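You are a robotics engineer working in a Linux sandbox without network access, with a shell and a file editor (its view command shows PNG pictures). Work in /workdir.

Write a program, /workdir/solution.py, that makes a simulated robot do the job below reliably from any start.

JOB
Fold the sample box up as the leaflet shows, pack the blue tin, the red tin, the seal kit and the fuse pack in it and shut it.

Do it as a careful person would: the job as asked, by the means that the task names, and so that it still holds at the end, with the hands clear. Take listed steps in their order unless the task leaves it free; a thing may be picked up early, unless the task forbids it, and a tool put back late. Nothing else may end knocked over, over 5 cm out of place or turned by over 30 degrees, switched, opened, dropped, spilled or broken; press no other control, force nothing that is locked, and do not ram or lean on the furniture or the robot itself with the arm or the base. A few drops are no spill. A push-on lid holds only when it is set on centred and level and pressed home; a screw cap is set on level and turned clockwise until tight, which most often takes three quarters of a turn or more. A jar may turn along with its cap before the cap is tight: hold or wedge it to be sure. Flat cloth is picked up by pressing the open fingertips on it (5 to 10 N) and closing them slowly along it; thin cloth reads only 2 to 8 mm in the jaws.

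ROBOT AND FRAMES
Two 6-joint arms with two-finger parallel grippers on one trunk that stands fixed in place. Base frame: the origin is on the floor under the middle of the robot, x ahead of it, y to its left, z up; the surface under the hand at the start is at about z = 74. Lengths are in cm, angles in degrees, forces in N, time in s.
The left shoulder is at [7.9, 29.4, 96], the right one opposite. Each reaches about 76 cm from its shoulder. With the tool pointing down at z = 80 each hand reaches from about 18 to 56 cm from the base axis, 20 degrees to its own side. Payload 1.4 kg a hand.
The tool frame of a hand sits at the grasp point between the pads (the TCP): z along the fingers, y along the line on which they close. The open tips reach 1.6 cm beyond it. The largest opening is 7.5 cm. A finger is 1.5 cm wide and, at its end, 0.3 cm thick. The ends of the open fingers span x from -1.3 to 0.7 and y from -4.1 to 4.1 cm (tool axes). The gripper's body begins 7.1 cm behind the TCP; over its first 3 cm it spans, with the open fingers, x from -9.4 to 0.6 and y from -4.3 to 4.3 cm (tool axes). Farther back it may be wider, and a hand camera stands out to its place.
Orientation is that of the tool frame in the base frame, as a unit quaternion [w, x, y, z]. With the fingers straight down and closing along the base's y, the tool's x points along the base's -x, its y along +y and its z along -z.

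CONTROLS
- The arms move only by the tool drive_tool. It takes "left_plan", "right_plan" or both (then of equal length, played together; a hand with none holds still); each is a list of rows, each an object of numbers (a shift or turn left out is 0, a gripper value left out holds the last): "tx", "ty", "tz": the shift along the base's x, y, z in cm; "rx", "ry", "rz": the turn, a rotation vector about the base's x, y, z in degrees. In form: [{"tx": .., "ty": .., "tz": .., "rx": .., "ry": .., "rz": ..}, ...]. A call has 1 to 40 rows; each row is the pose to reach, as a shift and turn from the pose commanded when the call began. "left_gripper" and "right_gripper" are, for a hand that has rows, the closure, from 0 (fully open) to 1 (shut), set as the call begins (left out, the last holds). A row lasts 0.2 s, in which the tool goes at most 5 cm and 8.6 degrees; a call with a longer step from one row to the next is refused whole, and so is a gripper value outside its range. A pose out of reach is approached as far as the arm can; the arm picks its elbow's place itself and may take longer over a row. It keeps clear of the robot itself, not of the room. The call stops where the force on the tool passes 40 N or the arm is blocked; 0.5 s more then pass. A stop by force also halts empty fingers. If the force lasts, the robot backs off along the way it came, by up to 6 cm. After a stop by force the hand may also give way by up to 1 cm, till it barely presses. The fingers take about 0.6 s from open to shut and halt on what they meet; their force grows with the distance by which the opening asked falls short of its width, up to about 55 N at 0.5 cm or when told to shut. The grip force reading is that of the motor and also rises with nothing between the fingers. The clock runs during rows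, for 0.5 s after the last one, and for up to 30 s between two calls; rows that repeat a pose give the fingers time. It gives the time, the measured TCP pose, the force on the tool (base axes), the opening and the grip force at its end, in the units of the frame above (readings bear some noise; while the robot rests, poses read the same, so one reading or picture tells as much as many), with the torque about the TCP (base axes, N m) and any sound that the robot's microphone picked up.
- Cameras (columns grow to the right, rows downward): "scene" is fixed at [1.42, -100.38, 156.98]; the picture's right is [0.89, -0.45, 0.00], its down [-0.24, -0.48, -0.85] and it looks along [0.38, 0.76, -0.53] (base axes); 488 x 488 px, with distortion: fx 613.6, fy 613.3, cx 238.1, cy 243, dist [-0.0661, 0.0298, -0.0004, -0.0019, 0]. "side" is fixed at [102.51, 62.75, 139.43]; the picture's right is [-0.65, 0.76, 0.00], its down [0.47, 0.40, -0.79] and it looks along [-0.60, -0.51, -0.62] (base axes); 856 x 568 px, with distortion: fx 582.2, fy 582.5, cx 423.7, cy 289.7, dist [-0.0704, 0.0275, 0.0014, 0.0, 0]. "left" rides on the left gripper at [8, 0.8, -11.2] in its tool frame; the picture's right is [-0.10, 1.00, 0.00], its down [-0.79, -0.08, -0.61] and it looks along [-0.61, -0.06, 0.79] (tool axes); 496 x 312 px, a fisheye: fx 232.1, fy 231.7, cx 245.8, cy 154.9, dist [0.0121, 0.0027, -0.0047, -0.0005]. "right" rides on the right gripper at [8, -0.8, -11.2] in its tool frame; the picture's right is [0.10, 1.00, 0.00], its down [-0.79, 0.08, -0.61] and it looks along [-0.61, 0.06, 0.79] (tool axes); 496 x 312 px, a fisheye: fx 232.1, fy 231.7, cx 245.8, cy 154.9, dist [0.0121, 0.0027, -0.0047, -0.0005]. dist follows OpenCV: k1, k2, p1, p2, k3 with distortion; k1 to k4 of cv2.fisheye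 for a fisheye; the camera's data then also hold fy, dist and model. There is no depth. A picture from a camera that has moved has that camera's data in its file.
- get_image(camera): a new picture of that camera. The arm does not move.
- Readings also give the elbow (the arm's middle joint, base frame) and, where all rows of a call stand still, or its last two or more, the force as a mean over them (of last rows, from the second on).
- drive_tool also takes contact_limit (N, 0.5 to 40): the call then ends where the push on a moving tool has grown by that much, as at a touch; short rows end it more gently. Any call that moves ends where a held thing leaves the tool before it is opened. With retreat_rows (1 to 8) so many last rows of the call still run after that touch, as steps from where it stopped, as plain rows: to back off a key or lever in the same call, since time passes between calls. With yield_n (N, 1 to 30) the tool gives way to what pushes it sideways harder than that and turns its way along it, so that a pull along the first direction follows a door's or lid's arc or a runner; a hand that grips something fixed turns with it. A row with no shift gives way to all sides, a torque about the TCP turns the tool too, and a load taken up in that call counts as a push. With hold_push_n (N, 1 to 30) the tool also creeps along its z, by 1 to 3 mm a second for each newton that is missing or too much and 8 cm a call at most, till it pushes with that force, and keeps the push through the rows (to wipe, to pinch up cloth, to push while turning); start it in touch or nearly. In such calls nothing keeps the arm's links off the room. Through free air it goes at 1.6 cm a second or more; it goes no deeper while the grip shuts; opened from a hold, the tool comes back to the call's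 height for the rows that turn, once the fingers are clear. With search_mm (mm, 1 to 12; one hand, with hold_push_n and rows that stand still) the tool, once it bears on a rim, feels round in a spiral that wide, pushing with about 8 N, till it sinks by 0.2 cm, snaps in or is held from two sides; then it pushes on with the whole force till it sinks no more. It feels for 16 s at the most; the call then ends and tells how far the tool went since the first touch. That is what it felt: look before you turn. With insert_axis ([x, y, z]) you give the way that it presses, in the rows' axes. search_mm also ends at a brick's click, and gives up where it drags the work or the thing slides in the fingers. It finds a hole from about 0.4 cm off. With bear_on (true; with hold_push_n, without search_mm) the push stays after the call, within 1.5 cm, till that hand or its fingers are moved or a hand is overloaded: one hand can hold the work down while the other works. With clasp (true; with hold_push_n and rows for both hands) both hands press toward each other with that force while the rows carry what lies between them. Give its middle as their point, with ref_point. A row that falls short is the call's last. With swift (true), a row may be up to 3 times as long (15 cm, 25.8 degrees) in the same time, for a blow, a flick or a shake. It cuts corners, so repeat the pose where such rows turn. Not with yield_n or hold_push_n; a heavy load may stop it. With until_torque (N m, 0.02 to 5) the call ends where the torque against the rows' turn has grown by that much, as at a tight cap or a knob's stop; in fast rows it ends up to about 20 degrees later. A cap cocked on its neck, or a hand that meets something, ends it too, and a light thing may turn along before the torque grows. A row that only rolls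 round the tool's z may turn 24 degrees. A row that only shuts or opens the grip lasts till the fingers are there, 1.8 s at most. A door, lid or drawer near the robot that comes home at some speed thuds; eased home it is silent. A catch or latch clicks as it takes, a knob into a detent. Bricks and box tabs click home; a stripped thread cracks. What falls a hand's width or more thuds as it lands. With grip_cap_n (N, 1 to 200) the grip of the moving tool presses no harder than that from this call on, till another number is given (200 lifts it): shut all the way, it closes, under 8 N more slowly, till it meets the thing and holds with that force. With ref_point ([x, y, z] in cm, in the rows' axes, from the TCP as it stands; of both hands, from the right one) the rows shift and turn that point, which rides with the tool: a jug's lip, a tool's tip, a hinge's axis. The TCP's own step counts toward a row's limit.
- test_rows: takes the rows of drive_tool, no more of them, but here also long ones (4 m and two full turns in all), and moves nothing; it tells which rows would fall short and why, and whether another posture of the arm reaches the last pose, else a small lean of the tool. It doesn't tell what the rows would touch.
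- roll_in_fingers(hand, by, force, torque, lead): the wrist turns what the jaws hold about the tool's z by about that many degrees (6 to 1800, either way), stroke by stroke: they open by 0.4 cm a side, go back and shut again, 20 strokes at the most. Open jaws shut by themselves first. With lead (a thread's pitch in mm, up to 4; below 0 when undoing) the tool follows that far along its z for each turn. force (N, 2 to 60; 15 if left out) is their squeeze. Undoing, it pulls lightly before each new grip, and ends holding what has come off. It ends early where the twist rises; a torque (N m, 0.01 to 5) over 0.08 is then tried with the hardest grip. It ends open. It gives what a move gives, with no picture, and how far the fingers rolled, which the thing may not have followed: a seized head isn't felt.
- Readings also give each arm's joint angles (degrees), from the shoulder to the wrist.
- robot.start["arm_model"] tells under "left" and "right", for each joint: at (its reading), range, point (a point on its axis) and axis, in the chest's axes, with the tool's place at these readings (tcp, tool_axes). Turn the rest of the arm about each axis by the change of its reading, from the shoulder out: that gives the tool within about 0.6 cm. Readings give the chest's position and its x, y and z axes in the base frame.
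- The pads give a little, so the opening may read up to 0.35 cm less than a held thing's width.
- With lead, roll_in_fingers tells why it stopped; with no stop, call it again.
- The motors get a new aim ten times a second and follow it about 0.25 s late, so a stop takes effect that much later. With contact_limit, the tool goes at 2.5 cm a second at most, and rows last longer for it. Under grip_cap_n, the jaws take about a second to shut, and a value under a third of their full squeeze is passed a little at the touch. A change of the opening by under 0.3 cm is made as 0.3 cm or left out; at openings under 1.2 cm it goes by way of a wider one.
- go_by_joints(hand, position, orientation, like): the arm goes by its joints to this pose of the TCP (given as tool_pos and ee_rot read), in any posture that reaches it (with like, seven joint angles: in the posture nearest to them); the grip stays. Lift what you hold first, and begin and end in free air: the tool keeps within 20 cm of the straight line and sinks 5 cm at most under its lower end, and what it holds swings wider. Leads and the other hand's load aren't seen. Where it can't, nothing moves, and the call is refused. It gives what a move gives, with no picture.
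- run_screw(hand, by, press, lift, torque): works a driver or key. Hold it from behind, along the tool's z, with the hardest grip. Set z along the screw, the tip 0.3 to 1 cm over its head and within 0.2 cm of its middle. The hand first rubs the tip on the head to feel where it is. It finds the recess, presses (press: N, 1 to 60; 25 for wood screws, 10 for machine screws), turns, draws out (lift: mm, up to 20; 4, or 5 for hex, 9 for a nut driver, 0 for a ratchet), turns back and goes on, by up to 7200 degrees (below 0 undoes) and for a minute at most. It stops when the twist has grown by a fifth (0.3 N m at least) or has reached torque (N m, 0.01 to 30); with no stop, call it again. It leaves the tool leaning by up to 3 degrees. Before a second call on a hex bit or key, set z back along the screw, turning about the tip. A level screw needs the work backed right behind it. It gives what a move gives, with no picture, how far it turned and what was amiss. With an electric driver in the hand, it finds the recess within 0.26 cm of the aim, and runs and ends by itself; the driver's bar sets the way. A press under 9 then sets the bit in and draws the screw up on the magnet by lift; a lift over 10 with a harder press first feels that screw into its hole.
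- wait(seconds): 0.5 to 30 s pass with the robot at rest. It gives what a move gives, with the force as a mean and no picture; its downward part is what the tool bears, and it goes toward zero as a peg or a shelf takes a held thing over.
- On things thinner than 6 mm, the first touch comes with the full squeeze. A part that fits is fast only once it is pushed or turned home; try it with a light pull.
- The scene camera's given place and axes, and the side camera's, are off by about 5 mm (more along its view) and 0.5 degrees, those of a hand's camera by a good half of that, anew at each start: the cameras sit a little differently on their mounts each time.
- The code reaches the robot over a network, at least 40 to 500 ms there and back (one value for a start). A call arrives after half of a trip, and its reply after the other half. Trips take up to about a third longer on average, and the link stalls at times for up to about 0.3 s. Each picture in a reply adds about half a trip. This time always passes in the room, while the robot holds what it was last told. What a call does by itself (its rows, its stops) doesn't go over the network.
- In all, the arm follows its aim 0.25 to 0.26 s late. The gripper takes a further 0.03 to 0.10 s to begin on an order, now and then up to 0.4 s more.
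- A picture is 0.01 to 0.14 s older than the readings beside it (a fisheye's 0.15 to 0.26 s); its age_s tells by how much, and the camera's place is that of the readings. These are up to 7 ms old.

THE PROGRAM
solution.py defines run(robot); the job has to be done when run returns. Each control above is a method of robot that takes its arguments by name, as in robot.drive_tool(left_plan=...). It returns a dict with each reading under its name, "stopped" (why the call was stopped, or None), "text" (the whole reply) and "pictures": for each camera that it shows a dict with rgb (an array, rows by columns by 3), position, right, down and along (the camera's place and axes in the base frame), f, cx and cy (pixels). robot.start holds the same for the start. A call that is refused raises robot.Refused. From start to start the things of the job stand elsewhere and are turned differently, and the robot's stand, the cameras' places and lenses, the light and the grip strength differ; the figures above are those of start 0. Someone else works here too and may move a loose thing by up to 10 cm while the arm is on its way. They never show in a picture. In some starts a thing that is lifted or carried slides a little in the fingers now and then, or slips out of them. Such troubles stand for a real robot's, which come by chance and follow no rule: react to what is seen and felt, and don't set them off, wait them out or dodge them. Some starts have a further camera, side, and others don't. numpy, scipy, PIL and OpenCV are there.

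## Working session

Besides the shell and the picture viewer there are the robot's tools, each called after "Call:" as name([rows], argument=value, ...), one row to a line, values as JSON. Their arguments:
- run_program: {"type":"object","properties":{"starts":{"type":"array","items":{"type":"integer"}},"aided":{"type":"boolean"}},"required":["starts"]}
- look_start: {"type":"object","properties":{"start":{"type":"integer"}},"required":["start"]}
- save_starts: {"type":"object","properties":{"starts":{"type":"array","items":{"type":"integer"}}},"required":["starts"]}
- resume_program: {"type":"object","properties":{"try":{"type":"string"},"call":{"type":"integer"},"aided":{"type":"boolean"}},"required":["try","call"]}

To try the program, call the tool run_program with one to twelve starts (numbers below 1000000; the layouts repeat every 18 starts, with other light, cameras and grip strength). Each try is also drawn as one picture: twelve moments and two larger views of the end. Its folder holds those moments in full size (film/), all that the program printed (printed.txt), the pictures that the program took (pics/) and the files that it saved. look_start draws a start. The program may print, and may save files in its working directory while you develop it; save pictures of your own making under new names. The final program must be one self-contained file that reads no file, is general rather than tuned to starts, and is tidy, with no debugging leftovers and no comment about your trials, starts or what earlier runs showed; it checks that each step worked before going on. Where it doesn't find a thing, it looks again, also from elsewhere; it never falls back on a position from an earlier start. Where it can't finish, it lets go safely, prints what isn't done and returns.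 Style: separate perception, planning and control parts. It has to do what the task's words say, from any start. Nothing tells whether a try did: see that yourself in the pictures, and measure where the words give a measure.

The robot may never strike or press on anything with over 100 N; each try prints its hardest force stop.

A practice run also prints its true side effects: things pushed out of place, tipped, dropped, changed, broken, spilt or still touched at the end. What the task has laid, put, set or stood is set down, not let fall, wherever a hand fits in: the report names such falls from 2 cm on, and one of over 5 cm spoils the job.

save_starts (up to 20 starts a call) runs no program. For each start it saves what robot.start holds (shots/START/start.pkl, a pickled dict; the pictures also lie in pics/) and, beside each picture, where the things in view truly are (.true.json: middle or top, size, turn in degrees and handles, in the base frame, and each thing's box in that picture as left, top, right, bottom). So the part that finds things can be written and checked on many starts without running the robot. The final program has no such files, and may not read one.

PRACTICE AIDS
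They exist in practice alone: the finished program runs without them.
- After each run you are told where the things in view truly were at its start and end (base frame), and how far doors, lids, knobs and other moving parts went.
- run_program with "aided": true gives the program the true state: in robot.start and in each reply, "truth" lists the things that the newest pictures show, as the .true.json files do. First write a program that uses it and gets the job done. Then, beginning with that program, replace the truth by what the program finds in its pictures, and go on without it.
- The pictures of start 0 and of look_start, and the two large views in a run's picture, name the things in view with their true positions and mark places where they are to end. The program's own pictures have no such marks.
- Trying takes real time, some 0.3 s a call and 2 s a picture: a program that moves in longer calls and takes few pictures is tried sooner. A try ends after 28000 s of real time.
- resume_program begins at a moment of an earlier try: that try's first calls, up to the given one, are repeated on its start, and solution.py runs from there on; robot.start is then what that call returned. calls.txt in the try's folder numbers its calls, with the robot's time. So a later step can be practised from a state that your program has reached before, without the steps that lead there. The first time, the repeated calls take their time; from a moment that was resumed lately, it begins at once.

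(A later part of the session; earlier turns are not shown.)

```bash
cd /workdir/dev; cat steps.py
```

```text
from rig import *
U=V(1,0,0); VV=V(0,1,0)
def lean(deg,toward): return -UP*np.cos(np.radians(deg))+unit(toward)*np.sin(np.radians(deg))
def crease_moment(th,length): return .0006*length*(8+.38*th if th>13 else th)
class Flap:
    def __init__(s,c,n,L,length,cam,pitch,P=24):
        s.c=V(*c,.3); s.n=np.asarray(n,float); s.L=L; s.length=length; s.a=np.cross(s.n,UP); s.cam=np.asarray(cam,float); s.pitch=pitch; s.P=P; s.r=2.5; s.lat=4
        s.seat=s.c-s.n*1.7; s.gap=min(7.5,L+2.6)
    def way(s,f,tip,phi,gap,P=0,M=0,lat=0):
        Q=rotv(s.a*phi)
        return f.way(tip,Q@lean(s.pitch,-s.cam),Q@s.cam,finger=-Q@s.n*gap/2,push=-UP*P-s.n*lat,twist=s.a*M)
    def rad(s,th,r): return s.c-UP*.15+r*(s.n*np.cos(np.radians(th))+UP*np.sin(np.radians(th)))
    def hover(s,f,h): return s.way(f,s.seat+UP*h,-2,s.gap)
    def press(s,f): return s.way(f,s.seat,-2,s.gap,s.P,-.2,s.lat)
    def rock(s,f,phi,gap): return s.way(f,s.seat,phi,gap,s.P,min(.2,phi*.015),s.lat)
    def bend(s,f,th,load=1): return s.way(f,s.rad(th,s.r),th-90,0,7*load,crease_moment(th,s.length)*load)
    def keys(s,f): return [s.hover(f,6),s.press(f),s.rock(f,28,5),s.bend(f,142),s.bend(f,80,0)]
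def rate(A,ways):
    c=np.array([A.check(w) for w in ways]); return c[:,1].max()+3*max(0,7-c[:,0].min())

def easy(A,w):
    q,qc,short=A.joints(w); (p,R),(p0,R0)=A.ch.fk(qc),A.ch.fk(q)
    return A.margin(w)>2 and np.linalg.norm(p-p0)<12.7 and np.linalg.norm(rvec(R@R0.T))<22.5
cosd=lambda a:np.cos(np.radians(a)); sind=lambda a:np.sin(np.radians(a))
def bite(g,A,fl,th,only,cap=12,first=False,most=34,peak=0,deep=2.6,dwell=5):
    f=g.setbox(); reach=fl.L*max(0,cosd(th)); d=min(deep,6.65-reach); fl.seat=fl.c-fl.n*d; fl.gap=min(7.5,reach+d+.9)
    phi=next((p for p in range(24 if th<8 else most,14,-2) if easy(A,fl.rock(f,p,6)) and easy(A,fl.rock(f,p,3))),16)
    if first: A.move(fl.hover(f,8),gap=fl.gap)
    A.move(fl.hover(f,1.2),gap=fl.gap)
    A.move(fl.hover(f,0),fl.press(f),step=1.5)
    if th<45: A.grip(reach+d-2,grip_cap_n=cap); g.st('squeeze',A,only)
    g0=A.gap; A.move(*[fl.rock(f,p,g0-.02*p) for p in np.linspace(0,phi,5)[1:]],gap=g0-1.6,step=4,turn=8.4,grip_cap_n=cap); g.st(f'rock {phi} d {d:.1f}',A,only)
    if peak and th>18:
        goal=(d*sind(peak)+.3)/sind(peak-phi)
        for _ in range(6):
            g0=A.gap; g1=max(goal,g0-1.3)
            if g0<goal+.3: break
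            A.move(fl.rock(f,phi,g1),fl.rock(f,phi,g1),gap=g1-.1,step=.5,grip_cap_n=cap+2); g.st(f'to {g1:.1f}',A,only)
            if g0-A.gap<.25: break
    if dwell: [g.note(g.r.wait(seconds=min(30,dwell-t))) for t in range(0,dwell,30)]
    A.move(fl.way(f,fl.seat,10,fl.gap,3),gap=fl.gap); g.st('open',A,only)
def prise(g,A,fl,name,want=31):
    only=[name]
    for k in range(6):
        th=g.angles().get(name,0)
        if th>=want: break
        bite(g,A,fl,th,only,first=k==0)
    pinch(g,A,fl,g.angles().get(name,0),only)
def pinch(g,A,fl,th,only):
    f=g.setbox(); at=fl.rad(th,fl.L-2.5)
    pose=lambda phi,h=0:fl.way(f,at+rotv(fl.a*phi)@(fl.n*.9+UP*h),phi,0)
    phi=next((p for p in (-15,-10,-5) if min(A.margin(pose(p)),A.margin(pose(p,3)))>3),0)
    A.move(pose(phi,3),pose(phi),gap=5.5,step=2); g.st('seat',A,only)
    A.grip(0,grip_cap_n=60); g.st(f'pinch {phi}',A,only)
    l=g.setbox().local(A.tip())-fl.c; fl.r=np.hypot(l@fl.n,l[2]+.15); fl.c=fl.c+fl.a*(l@fl.a)
def brake(g,A,fl,only,top=142):
    f=g.setbox()
    A.move(fl.bend(f,120),fl.bend(f,top),step=1.5,turn=4); g.st(top,A,only)
    A.move(fl.bend(f,110,.5),fl.bend(f,88,0),step=1.5); g.st('back',A,only)
def slide(g,A,fl,xy,yaw):
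    f=g.setbox(); w=A.at; to=Frame(xy,yaw if f.flip>0 else 180+yaw,f.flip); Q=to.B@f.B.T
    w=fl.bend(f,95,0).shifted(UP*.3); A.move(w,way(to.o+Q@(w.p-f.o),Q@w.R),step=1.5,turn=3); g.st('slid',A)
def release(g,A,z=84):
    A.grip(2.5); A.lift(z); g.st('free',A)
def side1(g):
    A=g.front; fl=Flap((-9.65,-5),-U,4.93,17.6,-VV,15,26); only=['side']
    prise(g,A,fl,'-side'); slide(g,A,fl,(37.5,-7),-8); brake(g,A,fl,only); slide(g,A,fl,(34,-9),-3); release(g,A)
def side2(g):
    A=g.front; fl=Flap((9.65,-6),U,4.93,17.6,-VV,5,24); fl.lat=1; only=['side']
    prise(g,A,fl,'+side'); brake(g,A,fl,only); slide(g,A,fl,(37,-3),0); release(g,A)
def hold(g,H,at,toward,P=15,pitch=33):
    f=g.setbox(); w=lambda z,P:f.way(V(*at,z),lean(pitch,toward),-toward,push=-UP*P)
    H.move(w(9,0),gap=0,grip_cap_n=15); H.move(w(1.2,0),w(.3,P),step=2); g.st('hold',H,['x'])
def ear(g,A,s,e,top=163):
    f=g.setbox(); name='+-'[s<0]+'fb'[e>0]+'ear'; only=[name,name[0]+'side']; n=U*s; out=VV*e; hinge=n*9.65+out*8.82
    def w(a,h=0,M=0,off=0):
        a=np.radians(a); along=out*np.cos(a)-n*np.sin(a)
        return f.way(hinge+along*(5.2 if s>0 else 3.7)+n*off+UP*(2.9+h),-UP,along*s,twist=np.cross(out,-n)*M)
    a0=next(a for a in (0,8,16,24,32) if A.margin(w(a))>3)
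    A.move(w(a0,5,off=.3),gap=5); A.move(w(a0,off=.3),step=2); A.move(w(a0,off=.15),w(a0),w(a0),w(a0),gap=0,grip_cap_n=30); g.st(f'pinch {a0}',A,only)
    A.move(*[w(a,M=.08) for a in (45,75,105,135,top,top)]); g.st(top,A,only)
    A.move(w(125),w(88)); A.grip(2.5); A.move(w(88,5)); g.st('rest',A,only)
def ears(g):
    for A,H,e in ((g.front,g.back,-1),(g.back,g.front,1)):
        hold(g,H,(0,-16.5*e),VV*e,pitch=25)
        for s in (1,-1): ear(g,A,s,e)
        A.lift(88); g.pic('side'); H.lift(86)

def fprise(g):
    A=g.front; fl=Flap((-2.6,-14.4),-VV,5.15,19,-U,9,24); only=['front','top','inner','fear']
    for k in range(7):
        a=g.angles(); th=a.get('wall top',0)+a.get('inner',0)
        if th>=86: break
        bite(g,A,fl,th,only,first=k==0,most=32,peak=172,deep=4.4)
    A.lift(84); fl=Flap((-2.6,-9.15),-VV,5.7,19,-U,9,24)
    for k in range(3):
        th=g.angles().get('front',0)
        if th>=12: break
        bite(g,A,fl,max(th,8),only,first=k==0,most=32)
    A.lift(86); g.pic('side')
def roll(g):
    A,H=g.front,g.back; hold(g,H,(0,4.5),-VV,P=20); f=g.setbox(); only=['front','top','inner','fear','side']
    def w(v,z,lam,gap,F=(0,0)):
        Q=rotv([lam,0,0]); return f.way(V(-1.5,v,z),Q@-UP,-U,finger=-Q@VV*gap/2,push=V(0,*F))
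    def arc(th,r=3.3):
        F=.7*crease_moment(th,19)/r*100; return w(-9.15-r*cosd(th)-.25*sind(th),.15+r*sind(th)-.25*cosd(th),45,7.4,(F*sind(th),F*cosd(th)*.5))
    A.move(w(-19,8,45,7.4),gap=7.4,grip_cap_n=30); A.move(w(-18,.3,45,7.4),w(-14,.2,45,7.4,(1,0)),step=2); g.st('push',A,only)
    A.move(w(-13,1.6,45,7.4,(2,1)),arc(45),step=1); g.st('lift',A,only)
    A.move(arc(60),arc(70),step=1); g.st('70',A,only)
    A.move(w(-10,3.4,45,7.4,(6,0))); g.st('up',A,only)
    for z,lam,gap,F in ((3.6,38,6,(5,0)),(3.6,30,4.8,(5,0)),(3.2,16,3.9,(3,-3)),(2,4,3.5,(3,-8)),(1.,0,3.5,(4,-10)),(.8,0,3.5,(4,-10))):
        A.move(w(-9.6,z,lam,gap,F),gap=gap,step=.6,turn=4); g.st(f'{lam} {gap}',A,only)
    for k in range(2):
        for cap in (20,60):
            A.move(w(-9.4,.8,0,1,(4,-20)),gap=0,step=.5,turn=3,grip_cap_n=cap); A.grip(0); g.st(f'shut {cap}',A,only)
        wait(g,6); g.st('dwell',A,only)
        A.move(w(-9.4,.8,0,1,(4,-28)),gap=0,grip_cap_n=22); A.grip(0,3); g.st('ease',A,only)
        A.grip(0,3,grip_cap_n=60); g.st('hard',A,only)
        if k==0: A.move(w(-9.6,2,0,2.5,(5,0)),gap=2.5); g.st('up',A,only)
    g.pic('side'); g.pic('scene')
def probe(g,A,w):
    p,R=A.cmd; p1,R1=A.ch.fk(A.joints(w)[1])
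    r=g.r.test_rows(**{A.h+'_plan':[dict(zip(('tx','ty','tz','rx','ry','rz'),map(float,np.r_[p1+UP*k-p,rvec(R1@R.T)]))) for k in (0,)]})
    return r['text']
def roll2(g):
    A,H=g.front,g.back; f=g.setbox(); only=['front','top','inner']
    def w(v,z,F): return f.way(V(-1.5,v,z),-UP,-U,push=V(0,*F))
    for cap in (30,22):
        A.move(w(-8.5,2.8,(4,9)),gap=1.8); g.st('up',A,only)
        A.move(w(-8.9,2.8,(4,0)),gap=0,grip_cap_n=60); A.grip(0,3); g.st('hard',A,only)
        A.move(w(-8.9,1.5,(4,-31)),gap=0,grip_cap_n=cap); g.st(cap,A,only); A.grip(0,8); g.st(cap,A,only)
    H.lift(90)
    for u in (-8,-5,5,8):
        for name,al,cam in (('vert+v',-UP,VV),('vert-u',-UP,-U),('l30',lean(30,-VV),VV),('l30-u',lean(30,-VV),-U),('l-18',lean(18,VV),VV),('out',lean(25,-U*np.sign(u)),VV)):
            x=f.way(V(u,-8.5,5.6),al,cam,push=-UP*32); t=probe(g,H,x)
            log(u,name,round(H.margin(x)),t[:130].replace('\n',' '))
def wait(g,t): g.note(g.r.wait(seconds=t))
def over(g):
    A=g.front
    for name,fl in (('+side',Flap((9.65,-5),U,4.93,17.6,-VV,5,24)),('-side',Flap((-9.65,-5),-U,4.93,17.6,-VV,15,24))):
        fl.lat=2
        for k in range(3):
            th=g.angles().get(name,0)
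            if th>=85: break
            bite(g,A,fl,th,['side'],first=k==0,most=32,peak=166,deep=5.2,cap=20)
        A.lift(84)
    g.pic('side')

def test(g):
    A=g.front; fl=Flap((9.65,-5),U,4.93,17.6,-VV,5,24); fl.lat=2
    for k,d in enumerate((90,0,0)):
        bite(g,A,fl,g.angles()['+side'],['side'],first=k==0,most=32,peak=150,deep=5.2,cap=20,dwell=d)
    A.lift(84)
def fw(f,v,z,lam,gap,F=(0,0),lead=-1,u=-1.5,M=0):
    Q=rotv([lam,0,0]); return f.way(V(u,v,z),Q@-UP,-U,finger=lead*Q@VV*gap/2,push=V(0,*F),twist=-U*M)
def fup(g):
    A,H=g.front,g.back; fl=Flap((-2.6,-14.4),-VV,5.15,19,-U,9,24); only=['front','top','inner','fear']
    for k in range(3):
        a=g.angles(); th=a.get('wall top',0)+a.get('inner',0)
        if th>=10: break
        bite(g,A,fl,0,only,first=k==0)
    A.lift(80); hold(g,H,(0,4.5),-VV,P=20); f=g.setbox()
    w=lambda v,z,F=(0,0):fw(f,v,z,45,7.4,F)
    def arc(th,r):
        F=.22/r*100; return w(-9.15-r*cosd(th)-.25*sind(th),.15+r*sind(th)-.25*cosd(th),(F*sind(th),F*cosd(th)*.5))
    A.move(w(-22,5),gap=7.4,grip_cap_n=30); A.move(w(-21,.2,(0,-2)),w(-18.3,.2,(1,-2)),step=1.5); g.st('push',A,only)
    A.move(arc(15,8.7),arc(30,8.3),step=1); g.st('lift',A,only)
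    A.move(arc(50,6.5),arc(70,4.6),arc(88,4.4),step=1.5); g.st('up',A,only); wait(g,5)
    A.move(arc(60,4.4),w(-17,3),w(-19,8)); g.st('rest',A,only)
def sweep(g):
    A=g.front; f=g.setbox(); only=['front','top','inner','fear','side']; r=2.2
    w=lambda v,z,lam,gap,F=(0,0):fw(f,v,z,lam,gap,F,1)
    A.move(w(-17,7,35,4.5),gap=4.5); A.move(w(-13,6,35,4.5),w(-10,7.1,25,4.5,(4,0)),step=1.5); g.st('up',A,only)
    for b in (0,25,50):
        F=10-b*-.03
        A.move(w(-9.15+r*sind(b)-.45*cosd(b),5.07+r*cosd(b)+.15*sind(b),25-b*.15,4.5,(F*cosd(b),-F*sind(b))),step=1); g.st(f'b {b}',A,only)
    for v,z,F in ((-8.1,5.9,(3,-12)),(-8.6,5.3,(1,-15)),(-8.8,5.2,(0,-19))):
        A.move(w(v,z,12,6,F),gap=6,step=1); g.st(f'z {z}',A,only)
    wait(g,6); A.move(w(-7,5.2,10,4.5,(3,-8)),gap=4.5,step=1); g.st('in',A,only)
    for v,z,lam,gap,F in ((-6.3,3.8,8,3.6,(0,-12)),(-6.3,2.4,0,3.3,(2,-12)),(-6.5,1.3,0,3,(3,-8))):
        A.move(w(v,z,lam,gap,F),gap=gap,step=.6,turn=4); g.st(f'{lam} {gap}',A,only)
    A.move(w(-8.4,1.3,0,1,(3,-8)),gap=0,step=.5,turn=3,grip_cap_n=30); A.grip(0); g.st('shut',A,only)
    A.grip(0,grip_cap_n=60); g.st('hard',A,only); log(g.last['text'][-200:])
    A.grip(3); g.st('open',A,only); A.lift(84); g.st('free',A,only)
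def home(g):
    A,H=g.front,g.back; f=g.setbox(); only=['front','top','inner']
    w=lambda z,F=(0,0),lam=0:fw(f,-8.85,z,lam,0,F)
    def st(t): g.st(t,A,['x']); log('   ',[g.truth['sample box '+k]['now'] for k in ('front wall','wall top','inner wall')])
    w1=lambda v,z,F=(0,0):fw(f,v,z,-3,3,F,1)
    A.move(w1(-7.4,7),gap=3); A.move(w1(-7.4,1.6),step=1.5)
    for F in (6,10,14,17): A.move(w1(-8.3,1.4,(-F,-.45*F)),step=.7); A.grip(3,3); st(F)
    A.move(w1(-7.6,1.6)); st('off')
    A.move(w(1.5),gap=1.6); A.move(w(1.5),gap=0,grip_cap_n=22); A.grip(0,6); st('cap')
    for P in (20,30): A.move(w(1.0,(0,-P)),step=.5); st(P)
    A.move(w(1.4,(0,-3))); A.move(w(1.4),gap=2); st('open'); A.lift(84); st('free')
```

```bash
cd /workdir/dev; cat lid.py; cat v.py l.sh cam.py; cat ../solution.py
```

```text
from steps import *
def lidf(L): return V(0,cosd(L),sind(L)),V(0,-sind(L),cosd(L))
BACK=V(0,9.15,.15)
def take(g):
    A=g.front; f=g.setbox(); w=lambda z:fw(f,-8.85,z,0,0)
    A.move(w(7),gap=3); A.move(w(2),step=2); A.grip(0,3,grip_cap_n=50); g.st('take',A,['x'])
def carry(g,xy,yaw):
    A=g.front; f=g.setbox(); to=Frame(xy,yaw,f.flip); w=fw(f,-8.85,2.2,0,0); A.move(w,fw(to,-8.85,2.2,0,0),step=1.5,turn=3); g.st('carried',A,['x'])
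def tipped(f,w,deg):
    c=f.W(V(0,-9.3,0)); Q=f.B@rotv([deg,0,0])@f.B.T
    return Way(c+Q@(w.p-c),Q@w.R,w.F,Q@w.T)
def look(g,tag,cams=('scene','side','left','right')):
    g.fresh=g.n
    for c in cams: g.pic(c)
    log(tag,g.truth['sample box']['centre'],g.truth['sample box']['yaw'],g.truth['sample box']['tilt'],'L',now(g,'L'),{k[11:]:t['now'] for k,t in g.truth.items() if('lid' in k or 'back wall' in k)and t.get('n',0)>g.fresh})
def now(g,k,f=None):
    if k=='L':
        t=max([t for k,t in g.truth.items() if 'lid ' in k],key=lambda t:t.get('n',0)); d=(f or g.setbox()).local(V(*t['pivot']))-BACK
        return round(np.degrees(np.arctan2(d[2],d[1])),1)
    return g.truth['sample box '+k]['now']
def raise_lid(g):
    A,H=g.back,g.front; only=['back','lid','flap','wing','front']
    A.lift(86); A.park(); take(g); carry(g,(38,-7),5); f=g.setbox(); base=fw(f,-8.85,2,0,0)
    H.move(tipped(f,base,14),turn=3)
    def w(v,z,F=(0,0)):
        Q=rotv([-45,0,0]); return f.way(V(0,v,z),Q@-UP,-U,finger=Q@VV*3.7,push=V(0,*F))
    arc=lambda L,r:w(9.15+r*cosd(L),.15+r*sind(L),(-sind(L),cosd(L)))
    A.move(w(41,8),gap=7.4); A.move(w(38,2),w(33,3),step=2)
    H.move(fw(f,-8.85,2,0,0,(0,-12)),turn=3)
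    A.move(arc(25,24),arc(45,23.5),arc(70,23),arc(88,23),arc(101,23),step=2); g.st('up',A,only)
    wait(g,4); A.move(arc(80,23),arc(60,23),arc(35,24),arc(35,29),arc(60,30),step=3); carry(g,(38,-5),16); look(g,'rest')
def wing(g,s,peak,tau):
    A,H=g.back,g.front; f=g.setbox(); name=('right' if s>0 else 'left')+' lid wing'; w0=now(g,name); L=now(g,'L')
    H.move(tipped(f,fw(f,-8.85,2,0,0,(0,-4)),tau),turn=4); g.st('tip',H,['x']); L+=tau*.15
    def way_(w,h=0,L=L,M=0):
        e,m=lidf(L); n=s*U*cosd(w)+m*sind(w)
        return tipped(f,f.way(V(s*9.2,9.15,.15)+e*(18.1+h)+n*2.4,-e,-n,twist=np.cross(s*U,m)*M),tau)
    glide(A,way_(w0,3.5,L-(12 if s<0 else -12)),gap=6); A.move(way_(w0,3.5)); A.move(way_(w0),step=2); A.grip(0,4,grip_cap_n=50); g.st('pinch',A,['x'])
    A.move(*[way_(w,0,L,.2) for w in np.linspace(w0,peak,7)[1:]],way_(peak,0,L,.2)); g.st('peak',A,['x']); wait(g,3); g.st('peak',A,['wing','flap','lid'])
    r=.645*(peak-13); A.move(way_((peak+r)/2,0,L,.1),way_(r)); A.grip(2.5); A.move(way_(r,3.5)); A.move(way_(r,3.5).shifted(f.B@(s*U*4)))
def glide(A,w,gap=None):
    q0,q1=A.joints(A.at)[0]+0,A.joints(w)[0]; n=int(np.abs(q1-q0).max()/6)+1; out=[]
    for i in range(1,n+1):
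        q=q0+(q1-q0)*i/n; out.append(way(*A.ch.fk(q+A.bias(q))))
    A.move(*out[:-1],w,gap=gap)
def wing1(g):
    wing(g,1,144,10); f=g.f; g.front.move(fw(f,-8.85,2,0,0)); glide(g.back,f.way(V(0,36,20),lean(40,-VV),-U)); glide(g.back,f.way(V(-12,38,18),lean(30,-VV),V(0,1,0))); look(g,'rest')
def wing2(g):
    wing(g,-1,144,28); f=g.f; glide(g.back,f.way(V(-10,38,22),lean(30,-VV),V(0,1,0))); g.front.move(fw(f,-8.85,2,0,0),turn=4); look(g,'rest')
def flap(g,peak=100):
    A,H=g.back,g.front; carry(g,(38,-5),3); f=g.setbox(); H.move(fw(f,-8.85,2,0,0,(0,-12))); look(g,'start',('scene','left')); L0=now(g,'L')
    def w(L,a,h=0,M=0):
        e,m=lidf(L); n=e*cosd(a)+m*sind(a); return f.way(V(1,9.15,.15)+e*22.2+n*(1.4+h),-n,-U,twist=U*M)
    glide(A,w(L0,0,5),gap=6); A.move(w(L0,0),step=2); A.grip(0,4,grip_cap_n=50); g.st('pinch',A,['x'])
    A.move(*[w(L0+(20-L0)*k,peak*k,0,.2) for k in (.2,.4,.6,.8,1,1)]); g.st('peak',A,['flap','lid','wing']); wait(g,3)
    r=.645*(peak-13); A.move(w(L0,r)); A.grip(2.5); A.move(w(L0,r,5)); look(g,'rest')
def lidpt(a,ab,s,off=0):
    """point on the lid s from its crease, off outside; ab = absolute lid angle"""
    e,m=lidf(ab); return BACK+lidf(a)[0]*4.92+e*s-m*(.15+off)
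def bw(f,p,lam,fing,F=ZERO,gap=7.4):
    Q=rotv([-lam,0,0]); return f.way(p,Q@-UP,-U,finger=-fing*Q@VV*gap/2,push=F)
def shut1(g):
    A,H=g.back,g.front; f=g.setbox(); only=['back','lid','flap','wing']; L=now(g,'L')
    H.move(fw(f,-8.85,2,0,0)); H.grip(2.5); H.lift(83); blk=lambda v,z:f.way(V(0,v,z),lean(45,VV),-U)
    H.move(blk(-13,7),gap=0); H.move(blk(-9.6,2.5))
    low=lambda a,ab,s=15.3,off=0,F=1.2:bw(f,lidpt(a,ab,s,off),45,-1,lidf(ab)[1]*F)
    glide(A,low(L,L,25,-3,0),gap=7.4); A.move(low(L,L,21,3,0),low(L,L,15.3,2.5,0),step=2)
    A.move(low(45,48),low(60,68),low(78,90),step=2); g.st('up',A,only)
    for ab in (110,130,145,158): A.move(low(84,ab),step=1.5); g.st(ab,A,only)
    wait(g,3); A.move(low(80,140),low(70,115),low(55,90),low(42,70,15.3,2),step=2); look(g,'rest')
def shut2(g):
    A,H=g.back,g.front; f=g.setbox(); only=['back','lid','flap','wing']; b=now(g,'lid'); a=37; log('a,b',a,b)
    up=lambda a,ab,off=0,F=3.5,lam=40:bw(f,lidpt(a,ab,6,off),lam,1,lidf(ab)[1]*F)
    def seat(ab,F,s=6,lam=40): return bw(f,lidpt(90,ab,s),lam,1,lidf(ab)[1]*F)
    A.move(A.at.shifted(f.B@V(0,10,3))); glide(A,up(a,a+b,6,0,55)); A.move(up(a,a+b,2,0,55)); A.move(up(a,a+b,0,0,55),up(60,110,lam=48),up(75,135),seat(153,3.5),step=1.5); g.st('held',A,only)
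    q=lambda v,z,F=0,D=0,lam=-8:f.way(V(0,v,z),lean(lam,VV),-U,push=VV*F-UP*D)
    H.move(q(-13.5,6.3)); g.st('front',H,only)
    H.move(q(-10.5,6.3,2),step=.7); g.st('touch',H,only)
    H.move(q(-9.4,6.3,4,1),step=.7); g.st('half',H,only)
    H.move(q(-7.3,6.3,6,1,-2),step=.7); g.st('in',H,only); g.st('',A,['x'])
    for ab,F in ((162,8),(168,13),(174,19)):
        A.move(seat(ab,F),step=.5); g.st(ab,A,only); g.st(ab,H,['x'])
    H.move(q(-10,7.5)); g.st('let',H,only)
    A.move(seat(180,20),step=.7); g.st('down',A,only)
    H.move(q(-6.5,9,lam=30),q(-6.5,5.2,0,10,30),step=1.5); g.st('press',H,only); wait(g,10)
    A.move(up(85,180,4,0).shifted(V(0,2,0))); g.st('back off',H,only); H.move(q(-7.5,9,lam=30),step=1); g.st('free',H,only); wait(g,10); g.st('10s',H,only); A.lift(90); H.lift(90); wait(g,20); look(g,'end')
def dragtest(g):
    A,H=g.back,g.front; g.strict=False
    for P,d,dyaw,lam in ((12,(-3,-1),-5,20),(6,(-2,0),-4,20),(22,(-2,0),-5,20),(12,(3,3),0,40)):
        f=g.setbox(); to=Frame(f.o[:2]+d,f.yaw+dyaw,f.flip); pts={H:(-1,-7,1),A:(1,22,-1)}
        def w(X,fr,z,P,drag=0):
            u,v,s=pts[X]; m=unit(to.W((u,v,0))-f.W((u,v,0))); return fr.way(V(u,v,z),lean(lam,VV*s),-U,push=-UP*P+fr.B.T@m*drag)
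        both=lambda fn,step=4,**kw:g.play({X.h:X.rows(fn(X),step,7) for X in (A,H)},{X.h:0 for X in (A,H)},**kw)
        both(lambda X:[w(X,f,7,0)],grip_cap_n=15); both(lambda X:[w(X,f,1.5,0),w(X,f,.3,P)],2); g.st('down',A,['x']); g.st('down',H,['x'])
        both(lambda X:[w(X,f,.3,P,P*.45),w(X,to,.3,P,P*.45)],.4); g.st(f'want {to.o} {to.yaw}',A,['x']); g.st('',H,['x'])
        both(lambda X:[w(X,to,.3,P*.5),w(X,to,3,0)],1)
import cv2,numpy as np,sys,glob,os
sys.path.insert(0,'/workdir/dev')
from cam import *
d=max(glob.glob('/workdir/runs/*'),key=os.path.getmtime) if not sys.argv[1].startswith('runs') else sys.argv.pop(1)
x,y,z,span=map(float,sys.argv[1:5]); names=sys.argv[5:] or [os.path.basename(p)[:-4] for p in sorted(glob.glob(d+'/pics/*.png')) if '000_' not in p][-6:]
S=420; r=[]
for n in names:
    c=loadpic(f'{d}/pics/{n}.png')
    if c['model']=='fisheye': im=cv2.resize(c['rgb'],(S,S*312//496),interpolation=cv2.INTER_AREA); im=np.vstack([im,np.zeros((S-im.shape[0],S,3),np.uint8)])
    else:
        P=np.array([x,y,z]); m=project(c,P); h=span/2*c['f']/np.linalg.norm(P-c['position'])
        im=cv2.warpAffine(c['rgb'],np.array([[2*h/S,0,m[0]-h],[0,2*h/S,m[1]-h]]),(S,S),flags=cv2.INTER_CUBIC|cv2.WARP_INVERSE_MAP)
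    im=np.ascontiguousarray(im); cv2.putText(im,n,(4,14),0,.5,(255,60,60),1); r.append(im)
k=3 if len(r)>4 or len(r)==3 else min(2,len(r))
while len(r)%k: r.append(r[0]*0)
cv2.imwrite('/tmp/w/a.png',np.vstack([np.hstack(r[i:i+k]) for i in range(0,len(r),k)])[...,::-1])
d=$(ls -dt /workdir/runs/* | head -1); echo $d; cat $d/log.txt | cut -c1-${1:-260}; ls $d/pics | grep png | grep -v ^000 | sed 's/.png//' | tr '\n' ' '
import numpy as np, cv2, json, pickle
from PIL import Image
def project(c,P):
    P=np.asarray(P,float)-np.asarray(c['position'])
    x=P@np.asarray(c['right']);y=P@np.asarray(c['down']);z=P@np.asarray(c['along'])
    k=c['dist']
    if c['model']=='fisheye':
        r=np.hypot(x,y)+1e-12; th=np.arctan2(r,z); t2=th*th
        d=th*(1+t2*(k[0]+t2*(k[1]+t2*(k[2]+t2*k[3]))))/r
        a,b=x*d,y*d
    else:
        x=x/z;y=y/z;r2=x*x+y*y; g=1+r2*(k[0]+r2*(k[1]+r2*k[4]))
        a=x*g+2*k[2]*x*y+k[3]*(r2+2*x*x); b=y*g+k[2]*(r2+2*y*y)+2*k[3]*x*y
    return np.stack([c['f']*a+c['cx'],c['fy']*b+c['cy']],-1)
def loadpic(p):
    c=json.load(open(p[:-4]+'.json')); c['rgb']=np.array(Image.open(p).convert('RGB')); return c
def truth(i):
    th={}
    for c in ['scene','side','left','right']:
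        for t in json.load(open(f'/workdir/shots/{i}/pics/000_{c}.true.json'))['things']: th[t['name']]=t
    return th
def start(i): return pickle.load(open(f'/workdir/shots/{i}/start.pkl','rb'))
def rect(c,ctr,yaw,ur,vr,ppc,z=74.3):
    u=np.arange(ur[0],ur[1],1/ppc); v=np.arange(vr[0],vr[1],1/ppc)
    V,U=np.meshgrid(v,u); a=np.radians(yaw)
    P=np.stack([ctr[0]+U*np.cos(a)-V*np.sin(a),ctr[1]+U*np.sin(a)+V*np.cos(a),0*U+z],-1)
    m=project(c,P).astype(np.float32)
    return cv2.remap(c['rgb'],m[...,0],m[...,1],cv2.INTER_CUBIC)
def rays(c,px):
    px=np.asarray(px,float); a=(px[...,0]-c['cx'])/c['f']; b=(px[...,1]-c['cy'])/c['fy']; k=c['dist']
    if c['model']=='fisheye':
        r=np.hypot(a,b)+1e-12; th=r.copy()
        for _ in range(8):
            t2=th*th; th=r/(1+t2*(k[0]+t2*(k[1]+t2*(k[2]+t2*k[3]))))
        x,y,z=a/r*np.sin(th),b/r*np.sin(th),np.cos(th)
    else:
        x,y=a.copy(),b.copy()
        for _ in range(8):
            r2=x*x+y*y; g=1+r2*(k[0]+r2*(k[1]+r2*k[4])); x,y=(a-2*k[2]*x*y-k[3]*(r2+2*x*x))/g,(b-k[2]*(r2+2*y*y)-2*k[3]*x*y)/g
        z=np.ones_like(x)
    d=x[...,None]*np.asarray(c['right'])+y[...,None]*np.asarray(c['down'])+z[...,None]*np.asarray(c['along'])
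    return d/np.linalg.norm(d,axis=-1,keepdims=True)
import sys; sys.path.insert(0,'/workdir/dev')
from lid import *
def run(robot):
    stages(robot,[(f.__name__,f) for f in (dragtest,)],None)
```

```bash
cd /workdir/runs; ls | tail -40 | tr '\n' ' '; for d in 070_start0 069_start6 062_start6 061_start6; do echo "--- $d"; cut -c1-200 $d/log.txt | head -50; done
```

```text
031_start6 032_start6 033_start6 034_start6 035_start6 036_start6 037_start6 038_start6 039_start6 040_start6 041_start6 042_start6 043_start6 044_start6 045_start6 046_start6 047_start6 048_start6 049_start6 050_start6 051_start6 052_start6 053_start6 054_start6 055_start6 056_start6 057_start6 058_start6 059_start6 060_start6 061_start6 062_start6 063_start6 064_start6 065_start6 066_start6 067_start6 068_start6 069_start6 070_start0 --- 070_start0
== dragtest
down tip [ 0.72 23.46 -0.15] err 1.5 3 F [  2.   1. -15.] gap 0.00 12 [46.0, 0.4, 74.2] 6.0  {}
down tip [-1.44 -8.15 -0.01] err 1.2 3 F [  0.   0. -12.] gap 0.00 8 [46.0, 0.4, 74.2] 6.0  {}
want [43.  -0.6 74. ] 1.0 tip [ 0.56 23.09 -0.09] err 1.2 2 F [ -2.  -3. -11.] gap 0.00 12 [43.5, -0.8, 74.2] 3.0  {}
 tip [-1.59 -8.03  0.06] err 1.3 3 F [ -2.   1. -13.] gap 0.00 8 [43.5, -0.8, 74.2] 3.0  {}
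down tip [ 0.91 22.82 -0.17] err 0.9 2 F [ 0. -0. -6.] gap 0.00 12 [43.5, -0.7, 74.2] 3.0  {}
down tip [-1.12 -7.33  0.05] err 0.4 1 F [ 1.  1. -7.] gap 0.00 9 [43.5, -0.7, 74.2] 3.0  {}
want [41.5 -0.7 74. ] -1.0 tip [ 0.54 22.77 -0.13] err 1.1 2 F [ 4. -0. -6.] gap 0.00 12 [41.9, -0.8, 74.1] 1.0  {}
 tip [-1.44 -7.25  0.16] err 0.5 1 F [-2.  1. -6.] gap 0.00 9 [41.9, -0.8, 74.1] 1.0  {}
down tip [ 0.63 22.92 -0.06] err 1.0 2 F [  6.  -0. -23.] gap 0.00 12 [41.9, -0.8, 74.1] 1.0  {}
down tip [-1.18 -7.91  0.12] err 0.9 3 F [  0.  -0. -23.] gap 0.00 9 [41.9, -0.8, 74.1] 1.0  {}
want [39.9 -0.8 74. ] -4.0 tip [ 0.95 22.62 -0.04] err 0.8 1 F [ -4.  -8. -20.] gap 0.00 12 [40.3, -1.4, 74.1] -1.0  {}
 tip [-1.63 -7.52  0.06] err 1.1 3 F [-11.   0. -23.] gap 0.00 8 [40.3, -1.4, 74.1] -1.0  {}
down tip [ 1.   22.76 -0.12] err 0.8 3 F [  2.   0. -12.] gap 0.00 12 [40.2, -1.3, 74.1] -1.0  {}
down tip [-1.18 -7.48  0.3 ] err 0.5 2 F [  4.   1. -15.] gap 0.00 8 [40.2, -1.3, 74.1] -1.0  {}
want [43.2  1.7 74. ] -1.0 tip [ 0.98 23.55 -0.13] err 1.3 3 F [  7.   2. -13.] gap 0.00 12 [43.7, 1.4, 74.2] -1.0  {}
 tip [-0.97 -7.64  0.28] err 1.0 2 F [  6.   5. -12.] gap 0.00 8 [43.7, 1.4, 74.2] -1.0  {}
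ckpt dragtest 16 t 46.6
--- 069_start6
== shut2
a,b 37 32.5
held tip [-0.26  7.36  5.13] err 0.8 1 F [ 4. -3. -3.] gap 7.37 0 [38.4, -4.9, 74.1] 2.0  {back: 90, -wing: 87, lid: 64, flap: 54, +wing: 87}
front tip [  0.05 -13.5    6.43] err 0.1 1 F [2. 1. 0.] gap 0.00 45 [38.3, -4.9, 74.1] 2.0  {back: 90, -wing: 87, lid: 64, flap: 54, +wing: 87}
touch tip [  0.07 -10.34   6.35] err 0.1 1 F [3. 3. 1.] gap 0.00 45 [38.3, -5.0, 74.1] 2.0  {back: 90, -wing: 87, lid: 64, flap: 77, +wing: 87}
half tip [-0.03 -9.42  6.37] err 0.2 1 F [ 8. 10. -2.] gap 0.00 44 [38.4, -5.0, 74.1] 2.0  {back: 90, -wing: 87, lid: 64, flap: 86, +wing: 87}
in tip [-0.08 -8.47  6.38] err 1.1 2 F [ 4. 13. -3.] gap 0.00 44 [38.4, -4.9, 74.2] 2.0 1 {back: 84, -wing: 87, lid: 70, flap: 90, +wing: 87}
 tip [-0.36  7.81  5.19] err 1.2 2 F [ 2. -7. -4.] gap 7.35 0 [38.4, -4.9, 74.2] 2.0 1 {}
162 tip [-0.33  7.8   5.14] err 1.5 2 F [  4. -10. -12.] gap 7.37 0 [38.4, -4.9, 74.2] 2.0  {back: 84, -wing: 87, lid: 70, flap: 90, +wing: 87}
162 tip [-0.07 -8.49  6.39] err 1.1 2 F [-1.  9. -2.] gap 0.00 44 [38.4, -4.9, 74.2] 2.0  {}
168 tip [-0.34  7.66  5.14] err 1.8 2 F [  4. -13. -17.] gap 7.39 2 [38.4, -4.9, 74.1] 2.0  {back: 85, -wing: 87, lid: 70, flap: 90, +wing: 87}
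168 tip [-0.06 -8.54  6.38] err 1.2 2 F [-1. 10. -1.] gap 0.00 44 [38.4, -4.9, 74.1] 2.0  {}
174 tip [-0.22  7.44  4.1 ] err 1.5 1 F [  0.  -8. -25.] gap 7.46 4 [38.4, -4.9, 74.1] 2.0  {back: 86, -wing: 87, lid: 81, flap: 91, +wing: 87}
174 tip [ 0.04 -8.16  6.27] err 0.8 1 F [0. 8. 0.] gap 0.00 44 [38.4, -4.9, 74.1] 2.0  {}
let tip [  0.02 -10.09   7.19] err 0.4 1 F [ 2. -0.  2.] gap 0.00 44 [38.2, -4.7, 74.1] 1.0  {back: 90, lid: 92, flap: 88, +wing: 88}
down tip [-0.12  6.98  2.91] err 1.2 2 F [  3.  -4. -23.] gap 7.48 6 [38.2, -4.7, 74.1] 1.0  {back: 90, lid: 92, flap: 88, +wing: 88}
press tip [-0.19 -7.86  4.54] err 1.3 4 F [ 2.  1. -9.] gap 0.00 44 [38.2, -4.7, 74.1] 1.0  {back: 90, lid: 92, flap: 88, +wing: 88}
back off tip [-0.32 -7.62  4.53] err 1.1 3 F [ 2.  1. -9.] gap 0.00 45 [38.3, -4.7, 74.1] 1.0  {back: 88, lid: 95, flap: 85, +wing: 88}
free tip [ 0.11 -7.71  8.66] err 0.4 1 F [ 3. -1.  0.] gap 0.00 44 [38.2, -4.7, 74.2] 1.0  {back: 88, lid: 95, flap: 85, +wing: 88}
10s tip [ 0.15 -7.72  8.69] err 0.3 0 F [0. 1. 1.] gap 0.00 45 [38.2, -4.7, 74.2] 1.0  {back: 88, lid: 95, flap: 85, +wing: 88}
end [38.2, -4.7, 74.2] 1.0 0 L 151.8 {'back wall': 87.5, 'lid': 94.6, 'left lid wing': 87.9, 'right lid wing': 87.9, 'lid flap': 84.7}
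ckpt shut2 327 t 712.1
--- 062_start6
== shut1
up tip [-0.24  7.68 23.2 ] err 0.3 1 F [ 5. -3.  2.] gap 7.37 0 [38.3, -4.8, 74.5] 2.0 2 {-wing: 82, lid: 6, flap: 56, +wing: 82}
110 tip [-0.14  1.95 22.3 ] err 0.4 1 F [ 2. -3.  0.] gap 7.37 0 [38.3, -4.6, 75.3] 2.0 7 {-wing: 82, lid: 11, flap: 54, +wing: 82}
130 tip [-0.07 -2.71 19.66] err 0.4 0 F [ 8. -4. -2.] gap 7.37 0 [38.3, -4.5, 75.6] 2.0 9 {-wing: 82, lid: 34, flap: 54, +wing: 82}
145 tip [-0.1  -5.22 16.56] err 0.6 0 F [ 5. -4. -1.] gap 7.37 0 [38.3, -4.5, 75.6] 2.0 9 {-wing: 86, lid: 53, flap: 54, +wing: 86}
158 tip [-0.05 -6.36 13.43] err 0.7 1 F [ 8. -7. -1.] gap 7.37 0 [38.3, -4.9, 74.2] 2.0  {-wing: 87, lid: 67, flap: 54, +wing: 87}
rest [38.3, -4.9, 74.1] 2.0 0 L 62.8 {'lid': 32.5, 'left lid wing': 81.9, 'right lid wing': 81.9, 'lid flap': 54.6}
ckpt shut1 302 t 631.0
== shut2
a,b 40 32.5
held tip [-0.25 13.56 10.51] err 5.4 5 F [  8. -16. -27.] gap 7.39 1 [37.6, -10.8, 79.3] -2.0 34 {back: 34, -wing: 82, lid: 66, flap: 69, +wing: 82}
front tip [ 1.63 -0.78 12.12] err 0.4 0 F [1. 2. 2.] gap 0.00 44 [36.8, -14.0, 85.2] -4.0 84 {-wing: 82, lid: 40, flap: 56, +wing: 82}
touch tip [ 1.72 -0.72 10.27] err 0.2 1 F [-0.  1. -1.] gap 0.00 44 [37.0, -12.5, 85.4] -3.0 93 {back: 67, -wing: 82, lid: 42, flap: 56, +wing: 82}
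76 tip [ 1.47 -0.94  9.66] err 0.2 0 F [ 0.  2. -1.] gap 0.00 44 [37.1, -11.4, 85.6] -3.0 98 {back: 69, -wing: 82, lid: 46, flap: 56, +wing: 82}
94 tip [ 1.21 -1.15  9.62] err 1.0 2 F [-1.  1. -1.] gap 0.00 44 [37.2, -9.7, 85.5] -3.0 109 {back: 75, -wing: 82, lid: 50, flap: 56, +wing: 82}
164 tip [ 1.13 -2.01  8.3 ] err 1.5 2 F [-0. -0. -1.] gap 0.00 44 [37.3, -8.9, 85.5] -3.0 113 {back: 75, -wing: 82, lid: 50, flap: 56, +wing: 82}
169 tip [ 1.14 -2.58  7.3 ] err 2.0 3 F [ 0.  1. -2.] gap 0.00 44 [37.3, -8.2, 84.9] -3.0 119 {back: 84, -wing: 82, lid: 46, flap: 56, +wing: 82}
let tip [ 1.23 -0.42  7.98] err 0.4 1 F [-1. -1.  3.] gap 0.00 45 [37.1, -14.3, 85.3] -3.0 82 {back: 57, -wing: 82, lid: 36, flap: 56, +wing: 82}
down tip [ 0.03 17.5   1.96] err 1.8 3 F [ 3. -0. -3.] gap 7.35 0 [37.2, -14.3, 85.3] -2.0 83 {back: 57, -wing: 82, lid: 37, flap: 56, +wing: 82}
press tip [ 1.01 -1.25  3.25] err 2.7 6 F [ 6.  4. -3.] gap 0.00 45 [37.3, -12.2, 85.3] -2.0 96 {back: 71, -wing: 82, lid: 37, flap: 56, +wing: 82}
back off tip [ 1.02 -1.04  3.24] err 2.7 6 F [ 0.  2. -1.] gap 0.00 45 [37.3, -12.4, 85.2] -2.0 87 {back: 65, -wing: 82, lid: 43, flap: 56, +wing: 82}
free tip [ 1.22 -0.64  8.4 ] err 0.7 2 F [0. 0. 1.] gap 0.00 45 [37.1, -12.1, 86.4] -1.0 90 {back: 64, -wing: 82, lid: 44, flap: 56, +wing: 82}
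end [38.5, -10.0, 83.4] 1.0 70 L 58.6 {'back wall': 72.7, 'lid': 48.3, 'left lid wing': 81.8, 'right lid wing': 81.9, 'lid flap': 55.9}
ckpt shut2 326 t 675.1
--- 061_start6
== wing1
tip tip [-1.52 -9.3   2.11] err 0.2 1 F [-8. -2. -3.] gap 0.86 49 [38.4, -5.3, 75.6] 15.0 9 {}
pinch tip [11.72 21.37 16.96] err 0.4 0 F [ 0. -0. -0.] gap 0.21 58 [38.4, -5.4, 75.6] 15.0 9 {}
peak tip [ 7.39 20.43 17.89] err 0.3 1 F [-4. -0. -2.] gap 0.21 58 [38.3, -5.5, 75.5] 15.0 8 {}
peak tip [ 7.47 20.42 17.86] err 0.3 1 F [-3. -2. -3.] gap 0.21 58 [38.2, -5.5, 75.5] 15.0 8 {lid: -1, flap: -15, +wing: 142}
REACH left [19.46 29.12 95.02] (array([-21.03, -25.72, 132.21,  78.71,  55.15, -71.35]), array([-21.03, -25.72, 132.21,  78.71,  55.15, -71.35]), 0)
REACH left [18.73 29.02 94.74] (array([-20.41, -28.93, 134.07,  79.52,  55.8 , -76.95]), array([-20.41, -28.93, 134.07,  79.52,  55.8 , -76.95]), 0)
REACH left [18.05 28.92 94.42] (array([-19.79, -32.14, 135.94,  80.33,  56.45, -82.55]), array([-19.79, -32.14, 135.94,  80.33,  56.45, -82.55]), 0)
REACH left [17.42 28.82 94.07] (array([-19.17, -35.35, 137.8 ,  81.14,  57.1 , -88.15]), array([-19.17, -35.35, 137.8 ,  81.14,  57.1 , -88.15]), 0)
REACH left [16.8  28.67 93.69] (array([-18.4 , -38.55, 139.65,  82.02,  57.74, -93.64]), array([-18.4 , -38.55, 139.65,  82.02,  57.74, -93.64]), 0)
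rest [38.3, -5.3, 74.2] 15.0 0 L 36.2 {'back wall': 37.0, 'lid flap': -4.1}
ckpt wing1 251 t 536.5
== wing2
tip tip [-1.45 -9.21  1.9 ] err 0.4 2 F [ 3. -1. -4.] gap 0.86 49 [38.6, -6.3, 78.1] 14.0 26 {}
REACH left [17.84 28.3  93.98] (array([-12.67, -38.35, 138.71,  79.87,  59.25, -95.05]), array([-12.67, -38.35, 138.71,  79.87,  59.25, -95.05]), 0)
REACH left [18.87 27.66 94.34] (array([ -6.8 , -38.14, 137.76,  77.79,  60.74, -96.36]), array([ -6.8 , -38.14, 137.76,  77.79,  60.74, -96.36]), 0)
REACH left [19.88 26.78 94.79] (array([ -0.92, -37.94, 136.81,  75.72,  62.23, -97.67]), array([ -0.92, -37.94, 136.81,  75.72,  62.23, -97.67]), 0)
REACH left [20.82 25.68 95.31] (array([  4.95, -37.73, 135.86,  73.64,  63.72, -98.97]), array([  4.95, -37.73, 135.86,  73.64,  63.72, -98.97]), 0)
pinch tip [-11.94  14.85  25.68] err 0.3 1 F [ 1. -2. -1.] gap 0.21 51 [38.8, -6.4, 78.1] 14.0 25 {}
peak tip [-6.73 13.52 26.37] err 0.3 0 F [ 0.  1. -0.] gap 0.21 51 [38.5, -6.3, 78.3] 16.0 26 {}
peak tip [-6.64 13.49 26.36] err 0.3 0 F [-1.  0. -2.] gap 0.21 51 [38.4, -6.3, 78.3] 16.0 26 {-wing: 142, flap: -4, +wing: 82}
REACH left [19.75 28.61 98.45] (array([-11.89, -30.16, 125.16,  85.75,  59.58, -87.28]), array([-11.89, -30.16, 125.16,  85.75,  59.58, -87.28]), 0)
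REACH left [18.73 29.09 97.69] (array([-17.53, -32.75, 128.36,  86.95,  57.72, -92.64]), array([-17.53, -32.75, 128.36,  86.95,  57.72, -92.64]), 0)
rest [38.4, -5.5, 74.2] 14.0 0 L 31.0 {'back wall': 33.1, 'lid flap': -4.1}
ckpt wing2 268 t 573.2
== flap
carried tip [-1.51 -8.77  2.15] err 0.2 1 F [-5. -1.  0.] gap 0.86 49 [38.2, -5.0, 74.1] 3.0  {}
start [38.2, -5.0, 74.1] 3.0 0 L 31.3 {'back wall': 33.2, 'lid flap': -4.1}
REACH left [20.08 29.08 98.08] (array([-18.09, -27.06, 125.27,  86.36,  55.9 , -88.26]), array([-18.09, -27.06, 125.27,  86.36,  55.9 , -88.26]), 0)
pinch tip [ 1.11 29.65 12.27] err 0.4 1 F [-2. -2. -1.] gap 0.21 58 [38.2, -5.0, 74.1] 3.0  {}
peak tip [ 1.04 29.43  9.26] err 0.6 2 F [ 3. -2. -0.] gap 0.21 58 [38.2, -4.9, 74.1] 2.0  {-wing: 82, lid: -1, flap: 99, +wing: 82}
rest [38.2, -4.9, 74.1] 2.0 0 L 30.7 {'lid': -0.9, 'left lid wing': 81.8, 'right lid wing': 81.8, 'lid flap': 56.0}
ckpt flap 284 t 599.8
```

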